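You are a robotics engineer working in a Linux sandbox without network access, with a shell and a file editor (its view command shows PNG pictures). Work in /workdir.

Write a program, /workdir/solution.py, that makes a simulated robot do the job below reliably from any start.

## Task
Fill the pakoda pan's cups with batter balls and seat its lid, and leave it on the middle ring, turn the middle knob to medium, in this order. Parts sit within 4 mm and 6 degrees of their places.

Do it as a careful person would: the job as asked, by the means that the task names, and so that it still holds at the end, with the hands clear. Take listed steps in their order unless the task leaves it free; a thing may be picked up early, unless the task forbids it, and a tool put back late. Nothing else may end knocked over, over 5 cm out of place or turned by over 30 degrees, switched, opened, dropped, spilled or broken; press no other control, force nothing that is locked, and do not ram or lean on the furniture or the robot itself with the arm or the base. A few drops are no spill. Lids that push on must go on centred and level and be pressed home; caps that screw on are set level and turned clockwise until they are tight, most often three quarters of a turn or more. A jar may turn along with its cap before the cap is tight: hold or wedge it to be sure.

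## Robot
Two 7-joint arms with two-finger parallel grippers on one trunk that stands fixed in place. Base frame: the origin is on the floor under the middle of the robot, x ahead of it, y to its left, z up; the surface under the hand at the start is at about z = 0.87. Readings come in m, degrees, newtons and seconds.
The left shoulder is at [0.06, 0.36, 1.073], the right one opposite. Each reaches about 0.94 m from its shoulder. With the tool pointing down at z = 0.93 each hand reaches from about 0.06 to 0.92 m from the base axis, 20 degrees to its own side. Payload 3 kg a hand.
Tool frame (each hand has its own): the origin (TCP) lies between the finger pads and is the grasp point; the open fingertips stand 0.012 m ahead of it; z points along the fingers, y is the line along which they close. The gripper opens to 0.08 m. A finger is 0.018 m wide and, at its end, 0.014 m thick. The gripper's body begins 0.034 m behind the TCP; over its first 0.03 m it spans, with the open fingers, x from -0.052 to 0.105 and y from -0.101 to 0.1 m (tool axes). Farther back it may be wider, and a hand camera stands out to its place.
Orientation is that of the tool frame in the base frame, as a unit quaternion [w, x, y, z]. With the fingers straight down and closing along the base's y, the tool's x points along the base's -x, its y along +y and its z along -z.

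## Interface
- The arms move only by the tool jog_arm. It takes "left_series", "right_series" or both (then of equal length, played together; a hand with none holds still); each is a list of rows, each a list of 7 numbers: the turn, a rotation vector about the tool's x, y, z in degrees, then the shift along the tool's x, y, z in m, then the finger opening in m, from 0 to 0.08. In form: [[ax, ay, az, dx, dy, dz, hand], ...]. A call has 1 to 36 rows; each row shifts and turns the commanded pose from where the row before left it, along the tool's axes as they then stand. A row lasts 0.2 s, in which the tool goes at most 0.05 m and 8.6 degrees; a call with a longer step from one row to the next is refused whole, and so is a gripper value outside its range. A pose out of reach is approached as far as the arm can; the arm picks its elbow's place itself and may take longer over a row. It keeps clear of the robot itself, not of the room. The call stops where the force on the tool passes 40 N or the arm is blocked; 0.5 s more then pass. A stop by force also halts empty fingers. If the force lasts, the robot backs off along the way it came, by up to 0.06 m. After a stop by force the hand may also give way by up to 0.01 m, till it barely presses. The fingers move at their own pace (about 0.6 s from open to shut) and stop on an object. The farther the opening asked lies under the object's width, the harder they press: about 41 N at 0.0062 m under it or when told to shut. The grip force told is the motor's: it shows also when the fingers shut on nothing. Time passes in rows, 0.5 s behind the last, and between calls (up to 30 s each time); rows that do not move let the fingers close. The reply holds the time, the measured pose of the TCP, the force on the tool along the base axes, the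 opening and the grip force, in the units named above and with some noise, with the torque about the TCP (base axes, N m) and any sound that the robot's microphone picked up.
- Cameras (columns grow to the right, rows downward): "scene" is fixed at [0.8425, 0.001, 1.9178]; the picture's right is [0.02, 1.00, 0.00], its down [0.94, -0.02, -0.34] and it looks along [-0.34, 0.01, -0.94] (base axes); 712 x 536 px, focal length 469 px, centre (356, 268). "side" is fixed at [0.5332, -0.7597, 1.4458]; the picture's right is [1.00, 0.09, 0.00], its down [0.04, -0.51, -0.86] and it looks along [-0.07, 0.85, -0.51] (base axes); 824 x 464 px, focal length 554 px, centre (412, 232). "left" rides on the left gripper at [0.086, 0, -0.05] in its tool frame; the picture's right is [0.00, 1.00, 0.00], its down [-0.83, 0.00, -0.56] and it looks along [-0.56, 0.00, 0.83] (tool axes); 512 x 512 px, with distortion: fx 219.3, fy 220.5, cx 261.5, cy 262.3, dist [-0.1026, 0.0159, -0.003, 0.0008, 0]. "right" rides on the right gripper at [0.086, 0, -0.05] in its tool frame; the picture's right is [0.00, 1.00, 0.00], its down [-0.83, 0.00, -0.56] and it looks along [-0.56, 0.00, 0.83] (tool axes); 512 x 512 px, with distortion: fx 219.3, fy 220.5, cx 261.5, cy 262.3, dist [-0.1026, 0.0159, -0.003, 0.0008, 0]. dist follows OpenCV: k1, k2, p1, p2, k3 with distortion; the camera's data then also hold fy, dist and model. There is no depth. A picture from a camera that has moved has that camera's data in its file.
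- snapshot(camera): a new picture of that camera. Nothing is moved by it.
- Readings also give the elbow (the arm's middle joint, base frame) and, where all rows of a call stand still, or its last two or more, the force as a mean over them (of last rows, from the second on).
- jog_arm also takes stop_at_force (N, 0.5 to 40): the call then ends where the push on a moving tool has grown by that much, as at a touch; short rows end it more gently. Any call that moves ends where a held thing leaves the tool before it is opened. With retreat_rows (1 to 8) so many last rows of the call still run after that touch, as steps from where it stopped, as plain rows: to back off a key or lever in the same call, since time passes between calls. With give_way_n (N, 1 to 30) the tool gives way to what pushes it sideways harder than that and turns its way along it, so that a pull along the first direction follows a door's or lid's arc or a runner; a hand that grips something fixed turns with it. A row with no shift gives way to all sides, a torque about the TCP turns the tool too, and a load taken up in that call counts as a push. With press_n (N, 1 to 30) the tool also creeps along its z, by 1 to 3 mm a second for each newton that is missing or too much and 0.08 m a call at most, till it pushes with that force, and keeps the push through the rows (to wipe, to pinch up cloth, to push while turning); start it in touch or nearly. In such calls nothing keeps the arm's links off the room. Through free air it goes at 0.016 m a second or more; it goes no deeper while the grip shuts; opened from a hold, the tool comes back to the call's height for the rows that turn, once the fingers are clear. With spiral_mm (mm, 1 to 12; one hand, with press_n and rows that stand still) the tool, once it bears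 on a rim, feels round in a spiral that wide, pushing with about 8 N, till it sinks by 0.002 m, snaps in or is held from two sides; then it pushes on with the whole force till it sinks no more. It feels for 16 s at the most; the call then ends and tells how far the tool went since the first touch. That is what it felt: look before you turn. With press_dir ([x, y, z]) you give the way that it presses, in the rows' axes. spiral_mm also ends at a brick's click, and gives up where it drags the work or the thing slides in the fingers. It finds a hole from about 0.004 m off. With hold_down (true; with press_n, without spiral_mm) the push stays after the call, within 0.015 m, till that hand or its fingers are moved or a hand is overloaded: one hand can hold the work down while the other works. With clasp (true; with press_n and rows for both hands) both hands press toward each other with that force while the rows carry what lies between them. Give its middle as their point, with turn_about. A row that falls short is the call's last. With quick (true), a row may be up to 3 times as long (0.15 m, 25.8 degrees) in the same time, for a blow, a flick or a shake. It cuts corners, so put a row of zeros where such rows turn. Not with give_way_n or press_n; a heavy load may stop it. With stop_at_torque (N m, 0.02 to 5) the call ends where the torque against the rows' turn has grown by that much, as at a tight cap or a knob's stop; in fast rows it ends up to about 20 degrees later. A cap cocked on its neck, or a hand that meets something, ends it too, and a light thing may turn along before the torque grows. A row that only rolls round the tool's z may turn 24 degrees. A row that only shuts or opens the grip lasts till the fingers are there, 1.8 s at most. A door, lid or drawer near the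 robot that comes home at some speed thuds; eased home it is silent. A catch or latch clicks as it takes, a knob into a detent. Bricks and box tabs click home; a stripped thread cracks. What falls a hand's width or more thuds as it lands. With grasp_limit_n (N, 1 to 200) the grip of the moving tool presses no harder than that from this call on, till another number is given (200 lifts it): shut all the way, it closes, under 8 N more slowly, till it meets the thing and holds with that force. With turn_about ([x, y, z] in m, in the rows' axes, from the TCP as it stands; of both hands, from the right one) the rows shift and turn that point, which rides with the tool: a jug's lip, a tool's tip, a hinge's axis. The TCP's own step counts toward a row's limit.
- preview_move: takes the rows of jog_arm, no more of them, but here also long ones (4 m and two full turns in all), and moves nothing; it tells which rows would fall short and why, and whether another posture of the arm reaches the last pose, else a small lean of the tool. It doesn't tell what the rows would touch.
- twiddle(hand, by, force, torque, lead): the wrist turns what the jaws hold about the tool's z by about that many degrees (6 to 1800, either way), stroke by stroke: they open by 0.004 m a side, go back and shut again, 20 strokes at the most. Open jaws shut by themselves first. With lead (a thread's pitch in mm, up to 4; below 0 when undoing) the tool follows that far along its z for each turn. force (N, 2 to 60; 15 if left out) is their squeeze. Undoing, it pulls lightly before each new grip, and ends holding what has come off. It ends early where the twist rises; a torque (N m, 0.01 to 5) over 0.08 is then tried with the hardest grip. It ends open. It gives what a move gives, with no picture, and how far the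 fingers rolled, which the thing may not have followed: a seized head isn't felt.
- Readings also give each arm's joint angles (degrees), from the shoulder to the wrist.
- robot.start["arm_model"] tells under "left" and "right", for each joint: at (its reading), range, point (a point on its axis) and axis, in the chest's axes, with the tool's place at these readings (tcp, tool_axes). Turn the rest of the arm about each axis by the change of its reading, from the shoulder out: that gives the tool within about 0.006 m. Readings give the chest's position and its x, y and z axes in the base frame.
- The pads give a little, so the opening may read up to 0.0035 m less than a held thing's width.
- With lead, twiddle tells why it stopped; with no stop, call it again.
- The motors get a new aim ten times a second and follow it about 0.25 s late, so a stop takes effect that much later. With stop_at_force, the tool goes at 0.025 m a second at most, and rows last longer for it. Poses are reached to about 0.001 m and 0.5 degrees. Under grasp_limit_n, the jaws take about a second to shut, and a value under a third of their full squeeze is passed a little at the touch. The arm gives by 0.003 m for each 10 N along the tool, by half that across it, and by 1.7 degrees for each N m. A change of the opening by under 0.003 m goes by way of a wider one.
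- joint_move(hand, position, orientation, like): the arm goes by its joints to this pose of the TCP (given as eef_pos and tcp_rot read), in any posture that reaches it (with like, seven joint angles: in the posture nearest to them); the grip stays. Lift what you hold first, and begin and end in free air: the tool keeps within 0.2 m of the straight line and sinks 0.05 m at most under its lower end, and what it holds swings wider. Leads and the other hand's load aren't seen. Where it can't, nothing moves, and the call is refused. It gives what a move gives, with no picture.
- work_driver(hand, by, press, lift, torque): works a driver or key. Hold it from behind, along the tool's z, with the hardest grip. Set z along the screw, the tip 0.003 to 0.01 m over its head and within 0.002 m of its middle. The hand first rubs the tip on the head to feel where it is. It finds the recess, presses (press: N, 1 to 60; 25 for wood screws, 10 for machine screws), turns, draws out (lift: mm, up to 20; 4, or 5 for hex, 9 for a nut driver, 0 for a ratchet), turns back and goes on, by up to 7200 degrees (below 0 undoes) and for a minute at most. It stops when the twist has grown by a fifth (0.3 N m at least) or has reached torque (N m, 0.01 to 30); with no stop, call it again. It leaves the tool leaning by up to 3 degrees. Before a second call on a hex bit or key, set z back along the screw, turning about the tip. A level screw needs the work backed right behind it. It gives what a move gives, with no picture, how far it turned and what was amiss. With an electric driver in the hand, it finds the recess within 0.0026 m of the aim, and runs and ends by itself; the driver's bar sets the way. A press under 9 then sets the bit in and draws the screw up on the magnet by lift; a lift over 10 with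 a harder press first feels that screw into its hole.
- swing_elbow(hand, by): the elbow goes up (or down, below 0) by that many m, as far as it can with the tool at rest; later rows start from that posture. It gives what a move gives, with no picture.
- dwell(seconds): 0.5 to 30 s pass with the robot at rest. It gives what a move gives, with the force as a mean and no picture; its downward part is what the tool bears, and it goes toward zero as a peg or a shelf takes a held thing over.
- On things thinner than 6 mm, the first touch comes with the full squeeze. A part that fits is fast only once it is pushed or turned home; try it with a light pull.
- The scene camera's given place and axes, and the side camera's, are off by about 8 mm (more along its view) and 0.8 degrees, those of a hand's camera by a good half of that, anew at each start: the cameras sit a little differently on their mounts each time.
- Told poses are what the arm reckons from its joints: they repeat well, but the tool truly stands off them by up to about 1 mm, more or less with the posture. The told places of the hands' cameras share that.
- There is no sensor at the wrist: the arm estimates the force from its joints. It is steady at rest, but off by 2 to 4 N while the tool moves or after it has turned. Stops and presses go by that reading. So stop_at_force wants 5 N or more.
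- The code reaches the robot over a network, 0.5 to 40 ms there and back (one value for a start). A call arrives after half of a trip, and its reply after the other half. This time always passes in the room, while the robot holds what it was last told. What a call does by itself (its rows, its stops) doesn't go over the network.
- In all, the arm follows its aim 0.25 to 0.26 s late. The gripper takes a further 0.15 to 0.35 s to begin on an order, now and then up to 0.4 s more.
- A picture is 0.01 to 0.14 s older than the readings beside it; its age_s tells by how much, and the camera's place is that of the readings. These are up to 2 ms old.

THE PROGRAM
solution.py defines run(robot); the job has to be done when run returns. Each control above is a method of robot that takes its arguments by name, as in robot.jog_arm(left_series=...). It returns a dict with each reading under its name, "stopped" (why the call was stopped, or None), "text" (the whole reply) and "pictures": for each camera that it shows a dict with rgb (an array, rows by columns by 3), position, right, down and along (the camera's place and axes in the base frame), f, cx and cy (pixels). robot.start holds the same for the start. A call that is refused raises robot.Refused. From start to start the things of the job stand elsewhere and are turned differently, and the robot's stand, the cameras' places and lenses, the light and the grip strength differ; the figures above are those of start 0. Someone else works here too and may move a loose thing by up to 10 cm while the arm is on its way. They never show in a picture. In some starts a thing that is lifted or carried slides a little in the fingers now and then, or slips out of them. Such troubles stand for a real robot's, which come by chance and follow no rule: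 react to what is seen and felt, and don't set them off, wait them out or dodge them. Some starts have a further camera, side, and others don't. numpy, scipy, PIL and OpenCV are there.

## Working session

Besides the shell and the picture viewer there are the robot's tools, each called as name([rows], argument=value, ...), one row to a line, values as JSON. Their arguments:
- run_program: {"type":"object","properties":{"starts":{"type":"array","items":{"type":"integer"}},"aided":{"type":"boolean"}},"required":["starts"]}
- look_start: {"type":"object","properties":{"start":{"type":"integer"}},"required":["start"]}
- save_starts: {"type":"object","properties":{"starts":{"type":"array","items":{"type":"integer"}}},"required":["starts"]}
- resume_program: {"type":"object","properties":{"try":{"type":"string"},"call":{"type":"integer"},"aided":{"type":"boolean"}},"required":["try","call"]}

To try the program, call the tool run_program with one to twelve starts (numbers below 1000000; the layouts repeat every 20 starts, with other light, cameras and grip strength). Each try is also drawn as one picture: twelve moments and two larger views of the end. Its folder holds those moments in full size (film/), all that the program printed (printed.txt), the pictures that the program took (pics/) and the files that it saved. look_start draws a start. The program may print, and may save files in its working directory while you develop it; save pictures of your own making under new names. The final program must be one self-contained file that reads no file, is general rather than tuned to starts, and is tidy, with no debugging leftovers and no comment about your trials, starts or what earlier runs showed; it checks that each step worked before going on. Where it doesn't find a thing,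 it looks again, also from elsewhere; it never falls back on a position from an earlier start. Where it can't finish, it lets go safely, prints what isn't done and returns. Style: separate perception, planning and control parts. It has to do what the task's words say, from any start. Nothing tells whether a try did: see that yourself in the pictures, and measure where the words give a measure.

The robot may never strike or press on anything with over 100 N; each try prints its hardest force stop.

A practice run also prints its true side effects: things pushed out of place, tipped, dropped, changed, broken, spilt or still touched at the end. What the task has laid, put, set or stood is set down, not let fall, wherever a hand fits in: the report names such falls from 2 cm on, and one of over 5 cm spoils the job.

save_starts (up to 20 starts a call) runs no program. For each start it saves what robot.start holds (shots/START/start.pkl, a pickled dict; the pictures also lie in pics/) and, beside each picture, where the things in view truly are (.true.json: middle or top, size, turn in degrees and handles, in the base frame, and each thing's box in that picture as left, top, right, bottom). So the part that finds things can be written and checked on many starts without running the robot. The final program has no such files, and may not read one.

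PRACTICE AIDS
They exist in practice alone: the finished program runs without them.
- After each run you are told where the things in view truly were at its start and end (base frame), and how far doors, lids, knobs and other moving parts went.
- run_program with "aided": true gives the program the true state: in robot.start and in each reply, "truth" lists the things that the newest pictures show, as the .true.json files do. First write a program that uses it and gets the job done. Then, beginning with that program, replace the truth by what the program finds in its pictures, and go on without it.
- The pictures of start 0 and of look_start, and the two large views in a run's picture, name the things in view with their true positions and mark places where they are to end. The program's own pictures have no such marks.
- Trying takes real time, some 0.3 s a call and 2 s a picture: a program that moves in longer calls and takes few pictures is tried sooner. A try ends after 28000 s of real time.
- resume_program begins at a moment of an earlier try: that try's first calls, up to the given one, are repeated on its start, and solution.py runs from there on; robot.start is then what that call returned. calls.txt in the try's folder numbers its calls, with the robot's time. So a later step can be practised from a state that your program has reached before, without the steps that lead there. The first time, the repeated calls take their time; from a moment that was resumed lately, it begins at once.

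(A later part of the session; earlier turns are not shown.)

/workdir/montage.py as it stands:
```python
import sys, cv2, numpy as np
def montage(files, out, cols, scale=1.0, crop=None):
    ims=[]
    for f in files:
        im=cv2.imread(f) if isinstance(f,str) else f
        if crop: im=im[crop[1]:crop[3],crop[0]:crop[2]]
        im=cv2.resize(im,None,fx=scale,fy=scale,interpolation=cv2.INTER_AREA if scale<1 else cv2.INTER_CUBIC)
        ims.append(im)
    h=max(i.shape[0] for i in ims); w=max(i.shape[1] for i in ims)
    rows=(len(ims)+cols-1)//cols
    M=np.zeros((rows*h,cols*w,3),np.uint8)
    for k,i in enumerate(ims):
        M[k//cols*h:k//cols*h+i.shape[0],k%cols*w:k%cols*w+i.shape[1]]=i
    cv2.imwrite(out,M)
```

View /workdir/v/m0.png

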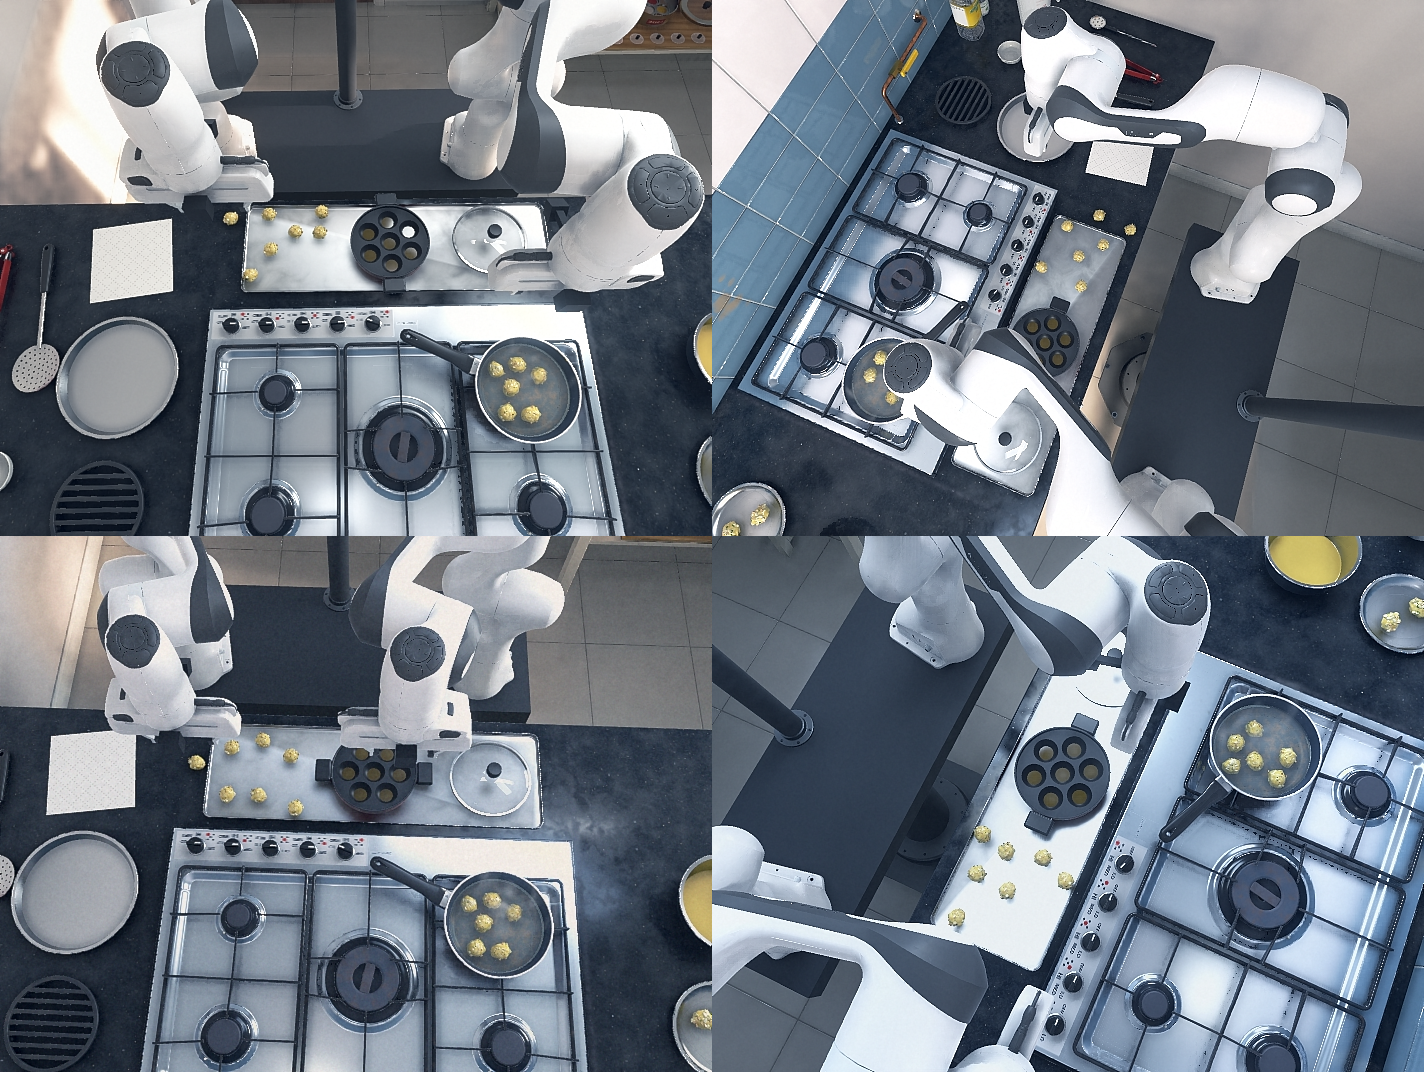

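View /workdir/v/m4.png

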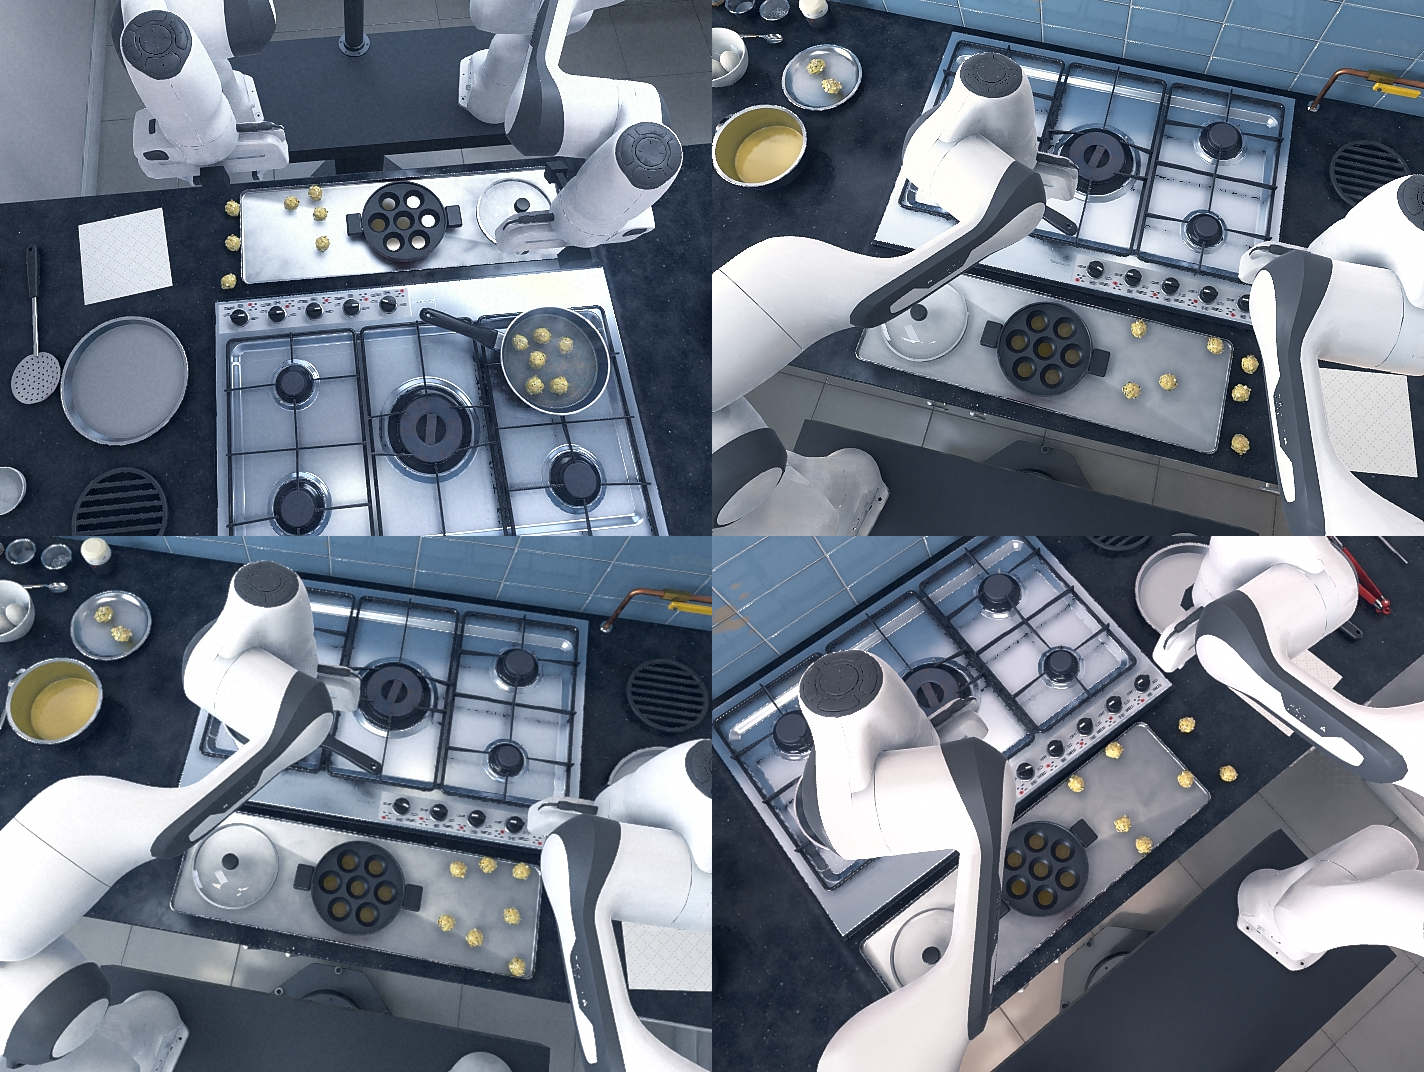

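View /workdir/v/m8.png

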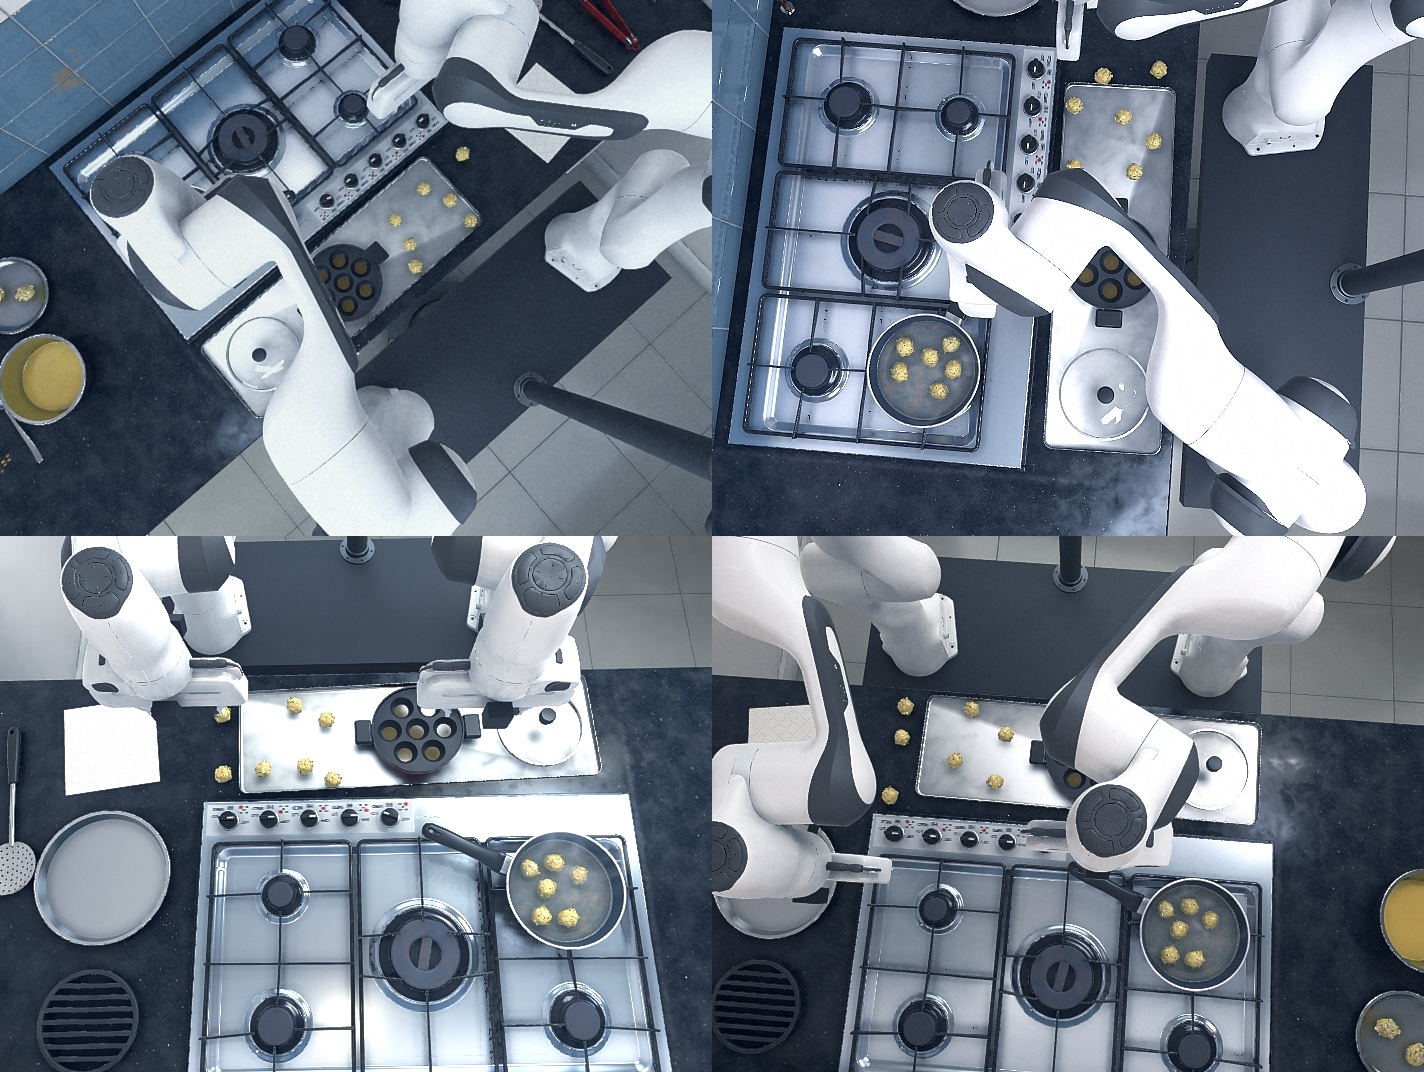

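View /workdir/v/m12.png

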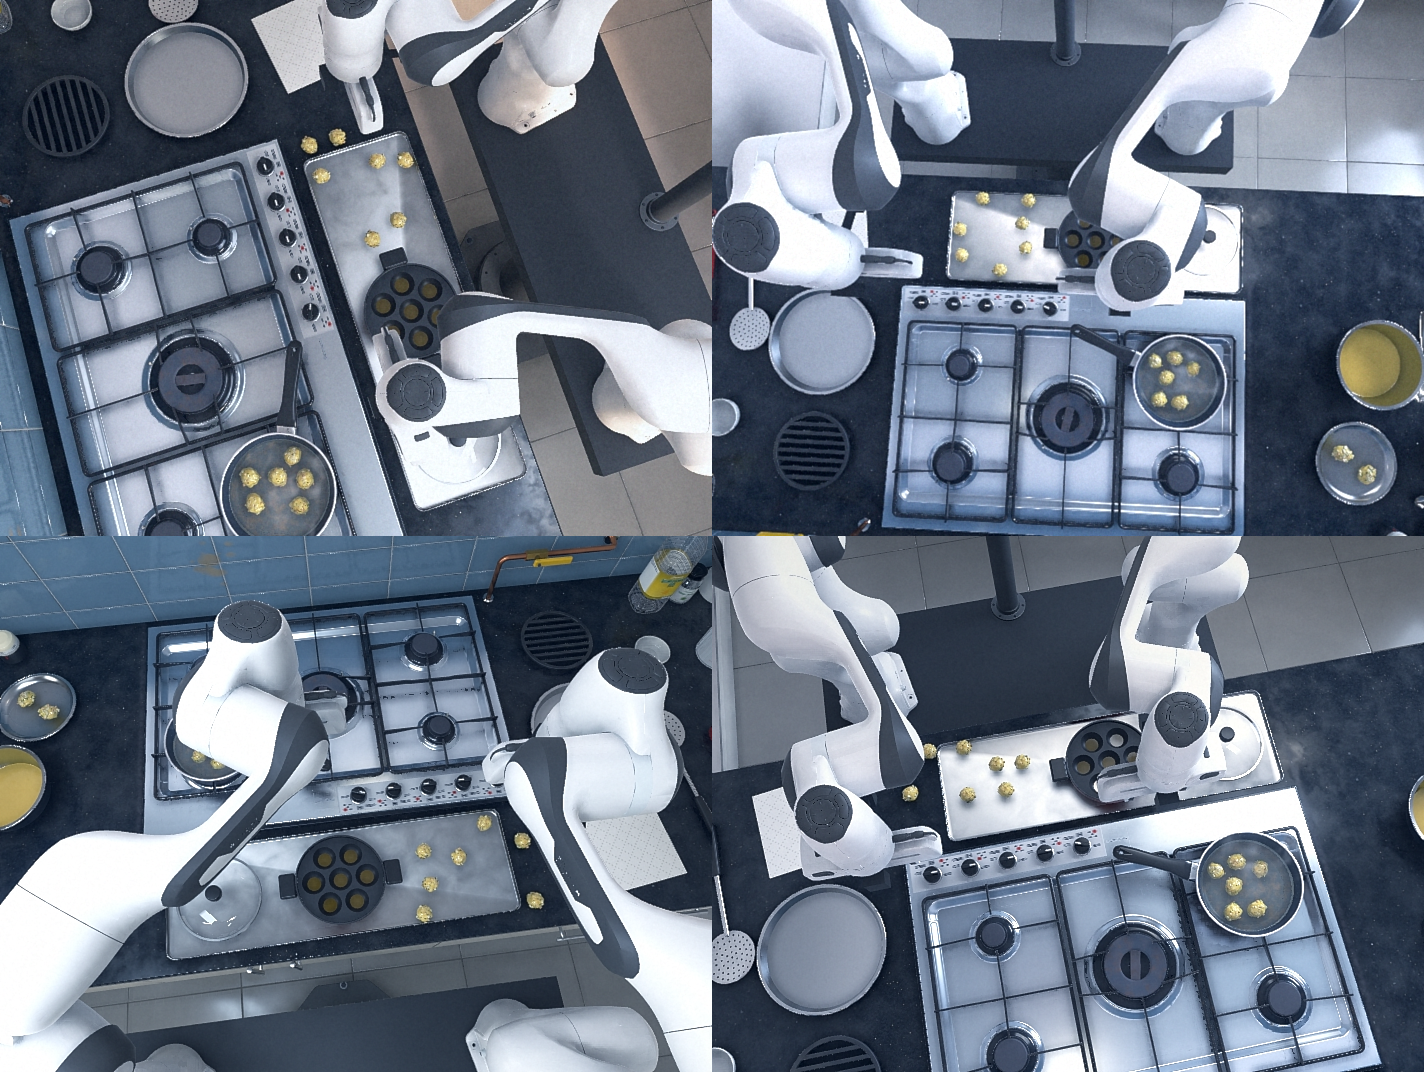

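View /workdir/v/m16.png

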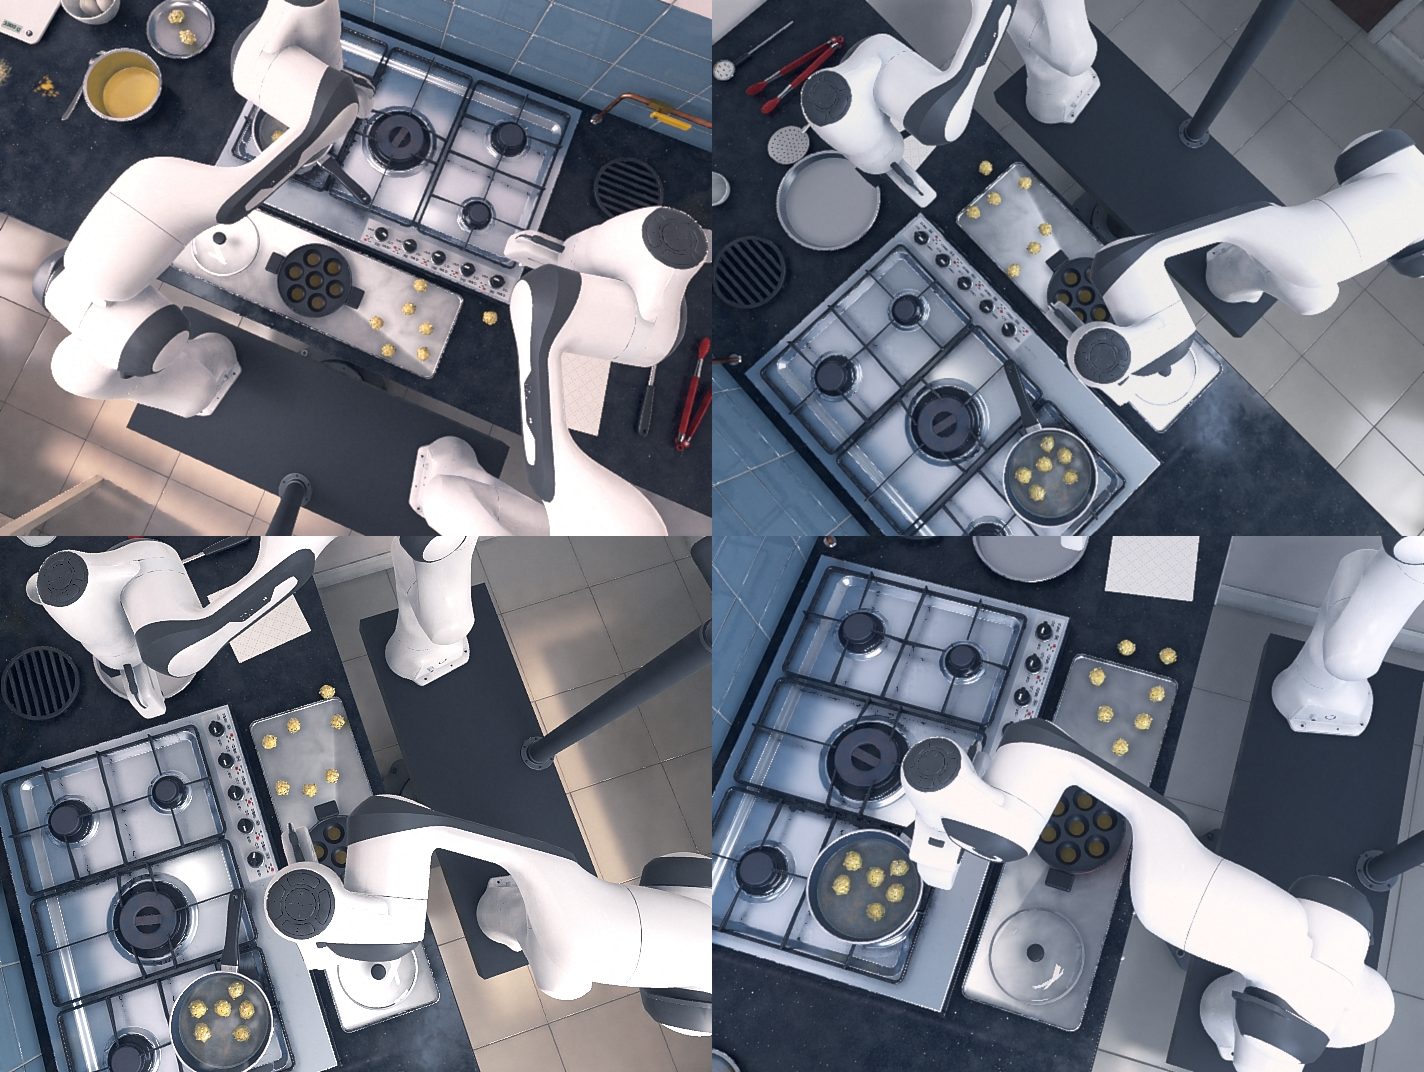

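```bash
cd /workdir; mkdir -p dev; cat > dev/base.py <<'E'
import numpy as np, cv2, pickle, time
from scipy.spatial.transform import Rotation as Rot
np.set_printoptions(precision=4, suppress=True)
DOWN = np.diag([-1.0, 1.0, -1.0])
def rz(d): return Rot.from_euler('z', d, degrees=True).as_matrix()
def ry(d): return Rot.from_euler('y', d, degrees=True).as_matrix()
def rx(d): return Rot.from_euler('x', d, degrees=True).as_matrix()
def tool(yaw=0, pitch=0):
    "pitch>0: fingers lean forward (away from camera side)"
    return rz(yaw) @ ry(-pitch) @ DOWN
class Bot:
    def __init__(s, robot):
        s.r = robot; s.last = robot.start; s.grip = {h: robot.start[h+'_width'] for h in ('left','right')}; s.shots=[]
    def pose(s, h):
        q = s.last[h+'_tcp_rot']
        return np.array(s.last[h+'_eef_pos']), Rot.from_quat([q[1],q[2],q[3],q[0]]).as_matrix()
    def rows(s, p, R, p1, R1, n, g):
        w = Rot.from_matrix(R.T @ R1).as_rotvec() / n
        dR = Rot.from_rotvec(w).as_matrix(); d = (np.array(p1) - p) / n; out = []
        for i in range(n):
            out.append([*map(float,np.degrees(w)), *map(float,R.T @ d), float(g)]); R = R @ dR
        return out
    def move(s, step=0.04, turn=7, hold=0, **kw):
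        tg = {h: kw.pop(h) for h in ('left','right') if h in kw}
        n = 1
        for h, t in tg.items():
            p, R = s.pose(h)
            if len(t) > 2: s.grip[h] = t[2]
            n = max(n, int(np.ceil(np.linalg.norm(t[0]-p)/step)), int(np.ceil(np.degrees(Rot.from_matrix(R.T@t[1]).magnitude())/turn)))
        ser = {h: s.rows(*s.pose(h), t[0], t[1], n, s.grip[h]) + [[0,0,0,0,0,0,s.grip[h]]]*hold for h, t in tg.items()}
        for i in range(0, n+hold, 36):
            s.last = s.r.jog_arm(**{h+'_series': v[i:i+36] for h, v in ser.items()}, **kw)
            if s.last['stopped']: print('STOPPED', s.last['stopped']); break
        for h, t in tg.items():
            p, R = s.pose(h)
            print(h, 'at', p, 'err', (p-t[0])*1000, np.degrees(Rot.from_matrix(R.T@t[1]).as_rotvec()), 'F', s.last[h+'_force'], 'T', s.last[h+'_ft_torque'], 'w', s.last[h+'_width'], s.last[h+'_grasp_force'], 't', s.last['t'])
        return s.last
    def hand(s, h, g, n=1, **kw):
        s.grip[h]=g
        s.last = s.r.jog_arm(**{h+'_series': [[0,0,0,0,0,0,g]]*n}, **kw)
        print(h,'grip',g,'->',s.last[h+'_width'], s.last[h+'_grasp_force'], 'F', s.last[h+'_force'], 'T', s.last[h+'_ft_torque'], s.last[h+'_eef_pos'], s.last['stopped'])
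    def snap(s, c, tag=''):
        r = s.r.snapshot(camera=c); r=dict(r); r['tag']=tag; r['cam']=c; s.shots.append(r); return r
    def save(s):
        pickle.dump(s.shots, open('shots.pkl','wb'))
def find(truth, name): return [t for t in truth if t['name']==name]
E
cat > dev/e1.py <<'E'
def run(robot):
    b = Bot(robot)
    T = robot.start['truth']; print(T)
    T = T['things'] if isinstance(T, dict) and 'things' in T else T
    pan = np.array(find(T,'pakoda pan')[0]['centre']); lid = np.array(find(T,'glass lid')[0]['centre'])
    knob = np.array(find(T,'middle knob')[0]['centre']); ring = np.array(find(T,'middle ring')[0]['top'])
    def look(h, target, dist, yaw, pitch):
        R = tool(yaw, pitch); cam = target - R@np.array([-0.562,0,0.827])*dist
        b.move(**{h:(cam - R@np.array([0.086,0,-0.05]), R)})
        t=time.time(); r = b.snap(h); print('snap', time.time()-t, r['t'], list(r['pictures']))
        return r
    t=time.time(); r = b.move(left=(np.array([0.45,0.45,1.2]), tool())); print(time.time()-t, r['text'], list(r.keys()), list(r['pictures']))
    r = look('right', pan, 0.25, 0, -34); print(r['text'], list(r.keys()))
    look('right', pan, 0.16, 0, -20)
    look('right', pan, 0.2, 0, 10)
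    look('right', pan, 0.25, 70, 25)
    b.move(right=(knob+[0,0,0.2], tool()))
    look('right', knob, 0.16, 0, -20)
    b.move(right=(knob+[0.06,0,0.045], tool(0,-5))); b.snap('right')
    look('right', ring, 0.22, 20, 10)
    b.move(right=(np.array([0.45,-0.3,1.15]), tool()))
    look('right', pan+[0,-0.28,0], 0.25, 0, -30)
    look('left', lid, 0.25, 0, -34)
    look('left', lid, 0.17, 0, -15)
    look('left', lid, 0.25, -70, 30)
    b.snap('scene')
    b.save()
E
cat dev/base.py dev/e1.py > solution.py
```

```text
(no output)
```

run_program(starts=[2], aided=true)

```text
start 2: the program crashed; ended at 0 s after 1 calls; force stops 0; side effects: none; picture: runs/002_start2/film.png
truly, at the start (base frame, m): middle ring top [0.844, 0.104, 0.916], turned -90.0 degrees; pakoda pan middle [0.405, 0.104, 0.888], turned -90.0 degrees; batter ball middle [0.369, -0.081, 0.888], turned -90.0 degrees; batter ball middle [0.394, -0.287, 0.884], turned 58.0 degrees; batter ball middle [0.335, -0.146, 0.888], turned 16.0 degrees; batter ball middle [0.467, -0.144, 0.888], turned 47.0 degrees; batter ball middle [0.466, -0.213, 0.888], turned -30.0 degrees; batter ball middle [0.354, -0.214, 0.888], turned -57.0 degrees; batter ball middle [0.492, -0.063, 0.888], turned -23.0 degrees; glass lid middle [0.405, 0.359, 0.904], turned -90.0 degrees; middle knob middle [0.588, -0.106, 0.904], turned to 0.0 degrees (shut 0.0, open 160.0); back right knob middle [0.588, -0.184, 0.904], turned to 0.0 degrees (shut 0.0, open 160.0); front right knob middle [0.588, -0.262, 0.904], turned to 0.0 degrees (shut 0.0, open 160.0); front left knob middle [0.588, 0.05, 0.904], turned to 160.0 degrees (shut 0.0, open 160.0); back left knob middle [0.588, -0.028, 0.904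], turned to 0.0 degrees (shut 0.0, open 160.0); pakoda middle [0.698, 0.298, 0.933], turned 43.0 degrees
truly, at the end (base frame, m): middle ring top [0.844, 0.104, 0.916], turned -90.0 degrees; pakoda pan middle [0.405, 0.104, 0.888], turned -90.0 degrees; batter ball middle [0.369, -0.081, 0.888], turned -90.0 degrees; batter ball middle [0.394, -0.287, 0.884], turned 58.0 degrees; batter ball middle [0.335, -0.146, 0.888], turned 16.0 degrees; batter ball middle [0.467, -0.144, 0.888], turned 47.0 degrees; batter ball middle [0.466, -0.213, 0.888], turned -30.0 degrees; batter ball middle [0.354, -0.214, 0.888], turned -57.0 degrees; batter ball middle [0.492, -0.063, 0.888], turned -23.0 degrees; glass lid middle [0.405, 0.359, 0.904], turned -90.0 degrees; middle knob middle [0.588, -0.106, 0.904], turned to 0.0 degrees (shut 0.0, open 160.0); back right knob middle [0.588, -0.184, 0.904], turned to 0.0 degrees (shut 0.0, open 160.0); front right knob middle [0.588, -0.262, 0.904], turned to 0.0 degrees (shut 0.0, open 160.0); front left knob middle [0.588, 0.05, 0.904], turned to 160.0 degrees (shut 0.0, open 160.0); back left knob middle [0.588, -0.028, 0.904], turned to 0.0 degrees (shut 0.0, open 160.0); pakoda middle [0.698, 0.298, 0.933], turned 43.0 degrees
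truly, parts that move: middle knob turns from 0 (shut) to 160 (open) degrees: 0 at the start, 0 to 0 on the way, 0 at the end; back right knob turns from 0 (shut) to 160 (open) degrees: 0 at the start, 0 to 0 on the way, 0 at the end; front right knob turns from 0 (shut) to 160 (open) degrees: 0 at the start, 0 to 0 on the way, 0 at the end; front left knob turns from 0 (shut) to 160 (open) degrees: 160 at the start, 160 to 160 on the way, 160 at the end; back left knob turns from 0 (shut) to 160 (open) degrees: 0 at the start, 0 to 0 on the way, 0 at the end
28], 'yaw': -57.0, 'tilt': 0, 'foot_top_z': [0.874, 0.902]}, {'name': 'batter ball', 'centre': [0.492, -0.063, 0.888], 'size': [0.034, 0.033, 0.028], 'yaw': -23.0, 'tilt': 0, 'foot_top_z': [0.874, 0.902]}, {'name': 'glass lid', 'centre': [0.405, 0.359, 0.904], 'size': [0.177, 0.177, 0.06], 'yaw': -90.0, 'tilt': 0, 'foot_top_z': [0.874, 0.934]}, {'name': 'middle knob', 'centre': [0.588, -0.106, 0.904], 'handles': [[0.588, -0.106, 0.908]], 'moves': 'turns', 'axis': [0.0, 0.0, 1.0], 'pivot': [0.588, -0.106, 0.891], 'now': 0.0, 'shut_open': [0.0, 160.0]}, {'name': 'back right knob', 'centre': [0.588, -0.184, 0.904], 'handles': [[0.588, -0.184, 0.908]], 'moves': 'turns', 'axis': [0.0, 0.0, 1.0], 'pivot': [0.588, -0.184, 0.891], 'now': 0.0, 'shut_open': [0.0, 160.0]}, {'name': 'front right knob', 'centre': [0.588, -0.262, 0.904], 'handles': [[0.588, -0.262, 0.908]], 'moves': 'turns', 'axis': [0.0, 0.0, 1.0], 'pivot': [0.588, -0.262, 0.891], 'now': 0.0, 'shut_open': [0.0, 160.0]}, {'name': 'front left knob', 'centre': [0.588, 0.05, 0.904], 'handles': [[0.588, 0.05, 0.908]], 'moves': 'turns', 'axis': [0.0, 0.0, 1.0], 'pivot': [0.588, 0.05, 0.891], 'now': 160.0, 'shut_open': [0.0, 160.0]}, {'name': 'back left knob', 'centre':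 [0.588, -0.028, 0.904], 'handles': [[0.588, -0.028, 0.908]], 'moves': 'turns', 'axis': [0.0, 0.0, 1.0], 'pivot': [0.588, -0.028, 0.891], 'now': 0.0, 'shut_open': [0.0, 160.0]}, {'name': 'pakoda', 'centre': [0.698, 0.298, 0.933], 'size': [0.036, 0.032, 0.025], 'yaw': 43.0, 'tilt': 0, 'foot_top_z': [0.92, 0.945]}]
Traceback (most recent call last):
  File "solution.py", line 58, in run
    t=time.time(); r = b.move(left=(np.array([0.45,0.45,1.2]), tool())); print(time.time()-t, r['text'], list(r.keys()), list(r['pictures']))
                       ~~~~~~^^^^^^^^^^^^^^^^^^^^^^^^^^^^^^^^^^^^^^^^^^
  File "solution.py", line 32, in move
    s.last = s.r.jog_arm(**{h+'_series': v[i:i+36] for h, v in ser.items()}, **kw)
             ~~~~~~~~~~~^^^^^^^^^^^^^^^^^^^^^^^^^^^^^^^^^^^^^^^^^^^^^^^^^^^^^^^^^^
Refused: 0.0801 is not a number from 0 to 0.08
```

```bash
cd /workdir; sed -i "s/{h: robot.start\[h+'_width'\] for/{h: min(0.08,robot.start[h+'_width']) for/" dev/base.py; sed -i "s/; print(T)//" dev/e1.py; cat dev/base.py dev/e1.py > solution.py
```

```text
(no output)
```

run_program(starts=[2], aided=true)

```text
start 2: the program crashed; ended at 5 s after 3 calls; force stops 0; side effects: none; picture: runs/003_start2/film.png
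truly, at the start (base frame, m): middle ring top [0.844, 0.104, 0.916], turned -90.0 degrees; pakoda pan middle [0.405, 0.104, 0.888], turned -90.0 degrees; batter ball middle [0.369, -0.081, 0.888], turned -90.0 degrees; batter ball middle [0.394, -0.287, 0.884], turned 58.0 degrees; batter ball middle [0.335, -0.146, 0.888], turned 16.0 degrees; batter ball middle [0.467, -0.144, 0.888], turned 47.0 degrees; batter ball middle [0.466, -0.213, 0.888], turned -30.0 degrees; batter ball middle [0.354, -0.214, 0.888], turned -57.0 degrees; batter ball middle [0.492, -0.063, 0.888], turned -23.0 degrees; glass lid middle [0.405, 0.359, 0.904], turned -90.0 degrees; middle knob middle [0.588, -0.106, 0.904], turned to 0.0 degrees (shut 0.0, open 160.0); back right knob middle [0.588, -0.184, 0.904], turned to 0.0 degrees (shut 0.0, open 160.0); front right knob middle [0.588, -0.262, 0.904], turned to 0.0 degrees (shut 0.0, open 160.0); front left knob middle [0.588, 0.05, 0.904], turned to 160.0 degrees (shut 0.0, open 160.0); back left knob middle [0.588, -0.028, 0.904], turned to 0.0 degrees (shut 0.0, open 160.0); pakoda middle [0.698, 0.298, 0.933], turned 43.0 degrees
truly, at the end (base frame, m): middle ring top [0.844, 0.104, 0.916], turned -90.0 degrees; pakoda pan middle [0.405, 0.104, 0.888], turned -90.0 degrees; batter ball middle [0.369, -0.081, 0.888], turned -90.0 degrees; batter ball middle [0.394, -0.287, 0.884], turned 58.0 degrees; batter ball middle [0.335, -0.146, 0.888], turned 16.0 degrees; batter ball middle [0.467, -0.144, 0.888], turned 47.0 degrees; batter ball middle [0.466, -0.213, 0.888], turned -30.0 degrees; batter ball middle [0.354, -0.214, 0.888], turned -57.0 degrees; batter ball middle [0.492, -0.063, 0.888], turned -23.0 degrees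; glass lid middle [0.405, 0.359, 0.904], turned -90.0 degrees; middle knob middle [0.588, -0.106, 0.904], turned to 0.0 degrees (shut 0.0, open 160.0); long steel tray middle [0.405, 0.104, 0.876], turned -90.0 degrees; front left knob middle [0.588, 0.05, 0.904], turned to 160.0 degrees (shut 0.0, open 160.0); back left knob middle [0.588, -0.028, 0.904], turned to 0.0 degrees (shut 0.0, open 160.0); pakoda middle [0.698, 0.298, 0.933], turned 43.0 degrees; back right knob middle [0.588, -0.184, 0.904], turned to 0.0 degrees (shut 0.0, open 160.0)
truly, parts that move: middle knob turns from 0 (shut) to 160 (open) degrees: 0 at the start, 0 to 0 on the way, 0 at the end; back right knob turns from 0 (shut) to 160 (open) degrees: 0 at the start, 0 to 0 on the way, 0 at the end; front right knob turns from 0 (shut) to 160 (open) degrees: 0 at the start, 0 to 0 on the way, 0 at the end; front left knob turns from 0 (shut) to 160 (open) degrees: 160 at the start, 160 to 160 on the way, 160 at the end; back left knob turns from 0 (shut) to 160 (open) degrees: 0 at the start, 0 to 0 on the way, 0 at the end
left at [0.4499 0.4501 1.2005] err [-0.1  0.1  0.5] [-0.1146  0.      0.    ] F [-0.3, -1.2, -0.3] T [0.07, -0.28, 0.04] w 0.0801 0.2 t 2.2
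1.7547054290771484 t: 2.2
left_eef_pos: [0.4499, 0.4501, 1.2005]
left_tcp_rot: [0.0, 0.0, 1.0, -0.001]
left_force: [-0.3, -1.2, -0.3]
left_ft_torque: [0.07, -0.28, 0.04]
left_width: 0.0801
left_grasp_force: 0.2
left_joint angles: [4.9, -29.9, -14.2, 128.3, -6.9, 80.9, -6.4]
left_elbow: [-0.0259, 0.388, 1.387]
right_eef_pos: [0.5015, -0.2163, 1.237]
right_tcp_rot: [0.0, 0.0, 1.0, 0.0]
right_force: [1.5, -0.6, -0.3]
right_ft_torque: [0.04, 0.11, 0.08]
right_width: 0.0801
right_grasp_force: 0.1
right_joint angles: [6.1, -17.4, 10.1, 112.6, 3.0, 84.5, 15.4]
right_elbow: [0.0421, -0.347, 1.399]
left joints allow a turn about the tool's z of: [260.0, -140.0]
chest position: [-0.0, -0.0001, 1.0728]
chest axes: [[1.0, 0.0001, 0.0], [-0.0001, 1.0, 0.0002], [0.0, -0.0002, 1.0]] ['stopped', 'text', 't', 'left_eef_pos', 'left_tcp_rot', 'left_force', 'left_ft_torque', 'left_width', 'left_grasp_force', 'left_joint angles', 'left_elbow', 'right_eef_pos', 'right_tcp_rot', 'right_force', 'right_ft_torque', 'right_width', 'right_grasp_force', 'right_joint angles', 'right_elbow', "left joints allow a turn about the tool's z of", 'chest position', 'chest axes', 'truth', 'pictures'] []
right at [0.4477 0.1027 1.0491] err [ 0.2291 -1.3     0.6723] [-0.2193  0.0305 -0.067 ] F [-1.6, 0.2, -2.3] T [-0.07, 0.03, -0.03] w 0.0801 0.1 t 5.4
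Traceback (most recent call last):
  File "solution.py", line 59, in run
    r = look('right', pan, 0.25, 0, -34); print(r['text'], list(r.keys()))
  File "solution.py", line 56, in look
    t=time.time(); r = b.snap(h); print('snap', time.time()-t, r['t'], list(r['pictures']))
                                                               ~^^^^^
KeyError: 't'
```

```bash
cd /workdir; sed -i "s/time.time()-t, r\['t'\], /time.time()-t, /" dev/e1.py; sed -i "s/r\['cam'\]=c;/r['cam']=c; r['last']={k:v for k,v in s.last.items() if k not in ('pictures','truth')};/; s/hold=0, /hold=1, /" dev/base.py; cat dev/base.py dev/e1.py > solution.py
```

```text
(no output)
```

run_program(starts=[2], aided=true)

```text
start 2: the program ran to its end; ended at 31 s after 26 calls; force stops 0; side effects: none; picture: runs/004_start2/film.png
truly, at the start (base frame, m): middle ring top [0.844, 0.104, 0.916], turned -90.0 degrees; pakoda pan middle [0.405, 0.104, 0.888], turned -90.0 degrees; batter ball middle [0.369, -0.081, 0.888], turned -90.0 degrees; batter ball middle [0.394, -0.287, 0.884], turned 58.0 degrees; batter ball middle [0.335, -0.146, 0.888], turned 16.0 degrees; batter ball middle [0.467, -0.144, 0.888], turned 47.0 degrees; batter ball middle [0.466, -0.213, 0.888], turned -30.0 degrees; batter ball middle [0.354, -0.214, 0.888], turned -57.0 degrees; batter ball middle [0.492, -0.063, 0.888], turned -23.0 degrees; glass lid middle [0.405, 0.359, 0.904], turned -90.0 degrees; middle knob middle [0.588, -0.106, 0.904], turned to 0.0 degrees (shut 0.0, open 160.0); back right knob middle [0.588, -0.184, 0.904], turned to 0.0 degrees (shut 0.0, open 160.0); front right knob middle [0.588, -0.262, 0.904], turned to 0.0 degrees (shut 0.0, open 160.0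); front left knob middle [0.588, 0.05, 0.904], turned to 160.0 degrees (shut 0.0, open 160.0); back left knob middle [0.588, -0.028, 0.904], turned to 0.0 degrees (shut 0.0, open 160.0); pakoda middle [0.698, 0.298, 0.933], turned 43.0 degrees
truly, at the end (base frame, m): middle ring top [0.844, 0.104, 0.916], turned -90.0 degrees; pakoda pan middle [0.405, 0.104, 0.888], turned -90.0 degrees; batter ball middle [0.369, -0.081, 0.888], turned -90.0 degrees; batter ball middle [0.394, -0.287, 0.884], turned 58.0 degrees; batter ball middle [0.335, -0.146, 0.888], turned 16.0 degrees; batter ball middle [0.467, -0.144, 0.888], turned 47.0 degrees; batter ball middle [0.466, -0.213, 0.888], turned -30.0 degrees; batter ball middle [0.354, -0.214, 0.888], turned -57.0 degrees; batter ball middle [0.492, -0.063, 0.888], turned -23.0 degrees; glass lid middle [0.405, 0.359, 0.904], turned -90.0 degrees; middle knob middle [0.588, -0.106, 0.904], turned to 0.0 degrees (shut 0.0, open 160.0); back right knob middle [0.588, -0.184, 0.904], turned to 0.0 degrees (shut 0.0, open 160.0); front right knob middle [0.588, -0.262, 0.904], turned to 0.0 degrees (shut 0.0, open 160.0); back left knob middle [0.588, -0.028, 0.904], turned to 0.0 degrees (shut 0.0, open 160.0); front left knob middle [0.588, 0.05, 0.904], turned to 160.0 degrees (shut 0.0, open 160.0); small burner cap middle [0.733, -0.158, 0.906], turned -90.0 degrees
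truly, parts that move: middle knob turns from 0 (shut) to 160 (open) degrees: 0 at the start, 0 to 0 on the way, 0 at the end; back right knob turns from 0 (shut) to 160 (open) degrees: 0 at the start, 0 to 0 on the way, 0 at the end; front right knob turns from 0 (shut) to 160 (open) degrees: 0 at the start, 0 to 0 on the way, 0 at the end; front left knob turns from 0 (shut) to 160 (open) degrees: 160 at the start, 160 to 160 on the way, 160 at the end; back left knob turns from 0 (shut) to 160 (open) degrees: 0 at the start, 0 to 0 on the way, 0 at the end
ight_grasp_force', 'right_joint angles', 'right_elbow', "left joints allow a turn about the tool's z of", 'chest position', 'chest axes', 'truth', 'pictures'] []
right at [0.4473 0.1037 1.0487] err [-0.1709 -0.3     0.2723] [-0.0335  0.064   0.1095] F [-1.6, -0.5, -1.8] T [0.01, 0.04, 0.01] w 0.0801 0.0 t 5.2
snap 2.6451549530029297 ['right']
taken ['stopped', 'text', 'taken', 'truth', 'pictures', 'tag', 'cam', 'last']
right at [0.4294 0.1037 0.9665] err [-0.0715 -0.3    -0.1962] [ 0.2256 -0.0359  0.0398] F [-1.2, -0.3, -2.2] T [-0.01, 0.02, 0.02] w 0.0801 0.0 t 6.5
snap 2.3084869384765625 ['right']
right at [0.359  0.105  0.9973] err [0.0379 1.     0.2375] [-0.1342 -0.0158 -0.2184] F [1.6, -0.7, -2.6] T [0.12, 0.1, 0.1] w 0.0801 0.1 t 8.3
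snap 2.739548444747925 ['right']
right at [ 0.3652 -0.0048  1.0067] err [-0.2491 -0.1347 -0.3311] [ 0.1928 -0.0636  0.1048] F [4.0, -1.5, -2.6] T [0.08, 0.55, 0.12] w 0.0801 0.1 t 11.2
snap 5.095718145370483 ['right']
right at [ 0.5883 -0.1061  1.1052] err [ 0.3 -0.1  1.2] [-0.2292  0.1146  0.1146] F [-0.3, 0.6, -2.1] T [-0.04, 0.17, -0.01] w 0.0801 0.0 t 14.1
right at [ 0.6116 -0.1061  0.9827] err [-0.8715 -0.1     0.0038] [-0.073   0.077  -0.2456] F [-1.5, -0.3, -2.4] T [-0.08, -0.38, -0.02] w 0.0801 0.1 t 15.6
snap 3.2972874641418457 ['right']
right at [ 0.6481 -0.1056  0.9493] err [0.1 0.4 0.3] [ 0.01   -0.2728 -0.229 ] F [-0.5, -0.7, -2.2] T [0.12, 0.07, -0.11] w 0.0801 0.0 t 16.9
right at [0.7664 0.0565 1.0275] err [-21.2379 -26.9859 -11.8994] [ 0.001  -1.9283 -2.3626] F [2.5, -0.5, -2.4] T [0.09, 0.32, 0.06] w 0.0801 0.0 t 19.4
snap 2.911302089691162 ['right']
right at [ 0.4485 -0.2986  1.1489] err [-1.5  1.4 -1.1] [0.2292 0.2292 0.    ] F [-0.4, -0.3, -2.5] T [0.24, 0.02, -0.05] w 0.0801 0.1 t 23.3
right at [ 0.4361 -0.1766  1.051 ] err [-0.0766 -0.6     0.0005] [-0.2728 -0.2689 -0.3104] F [-2.6, -0.7, -2.8] T [0.24, -0.03, -0.15] w 0.0801 0.0 t 25.0
snap 2.900688648223877 ['right']
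left at [0.447  0.3583 1.0642] err [-0.4709 -0.7    -0.2277] [ 0.1005  0.1736 -0.3287] F [0.2, 0.6, 1.7] T [-0.18, -0.16, -0.18] w 0.0801 0.0 t 26.8
snap 6.3641228675842285 ['left']
left at [0.4195 0.3596 0.9945] err [0.2685 0.6    0.5276] [ 0.0837 -0.4013  0.2422] F [0.7, -0.6, 1.0] T [-0.1, 0.1, -0.05] w 0.0801 0.1 t 28.2
snap 3.355529546737671 ['left']
left at [0.3618 0.4771 1.0113] err [-0.2514  0.0996 -1.1995] [ 0.274   0.3636 -0.1547] F [1.3, 0.7, -2.8] T [-0.12, -0.24, -0.13] w 0.0801 0.0 t 31.3
snap 4.563110589981079 ['left']
```

```bash
cd /workdir; ls runs/004_start2 runs/004_start2/*/; cat runs/004_start2/calls.txt | cut -c1-200 | head -8; python3 -c "
from montage import *
import glob
f=sorted(glob.glob('runs/004_start2/pics/*.png')); f=[x for x in f if '/000_' not in x]
print(f)
montage(f[:4],'v/a.png',2,1.6);montage(f[4:8],'v/b.png',2,1.6);montage(f[8:11],'v/c.png',2,1.6)
"
```

```text
runs/004_start2:
calls.txt
film
film.png
pics
printed.txt
shots.pkl
solution.py

runs/004_start2/film/:
00_0s.png
01_5s.png
02_5s.png
03_11s.png
04_17s.png
05_17s.png
06_23s.png
07_23s.png
08_31s.png
09_31s.png
10_31s.png
11_31s.png

runs/004_start2/pics/:
000_left.json
000_left.png
000_right.json
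000_right.png
000_scene.json
000_scene.png
000_side.json
000_side.png
004_right.json
004_right.png
006_right.json
006_right.png
008_right.json
008_right.png
011_right.json
011_right.png
014_right.json
014_right.png
017_right.json
017_right.png
019_right.json
019_right.png
023_right.json
023_right.png
025_left.json
025_left.png
027_left.json
027_left.png
030_left.json
030_left.png
031_scene.json
031_scene.png
1 2.4 s jog_arm
2 5.2 s jog_arm
3 5.2 s snapshot
4 6.5 s jog_arm
5 6.5 s snapshot
6 8.3 s jog_arm
7 8.3 s snapshot
8 11.2 s jog_arm
['runs/004_start2/pics/004_right.png', 'runs/004_start2/pics/006_right.png', 'runs/004_start2/pics/008_right.png', 'runs/004_start2/pics/011_right.png', 'runs/004_start2/pics/014_right.png', 'runs/004_start2/pics/017_right.png', 'runs/004_start2/pics/019_right.png', 'runs/004_start2/pics/023_right.png', 'runs/004_start2/pics/025_left.png', 'runs/004_start2/pics/027_left.png', 'runs/004_start2/pics/030_left.png', 'runs/004_start2/pics/031_scene.png']
```

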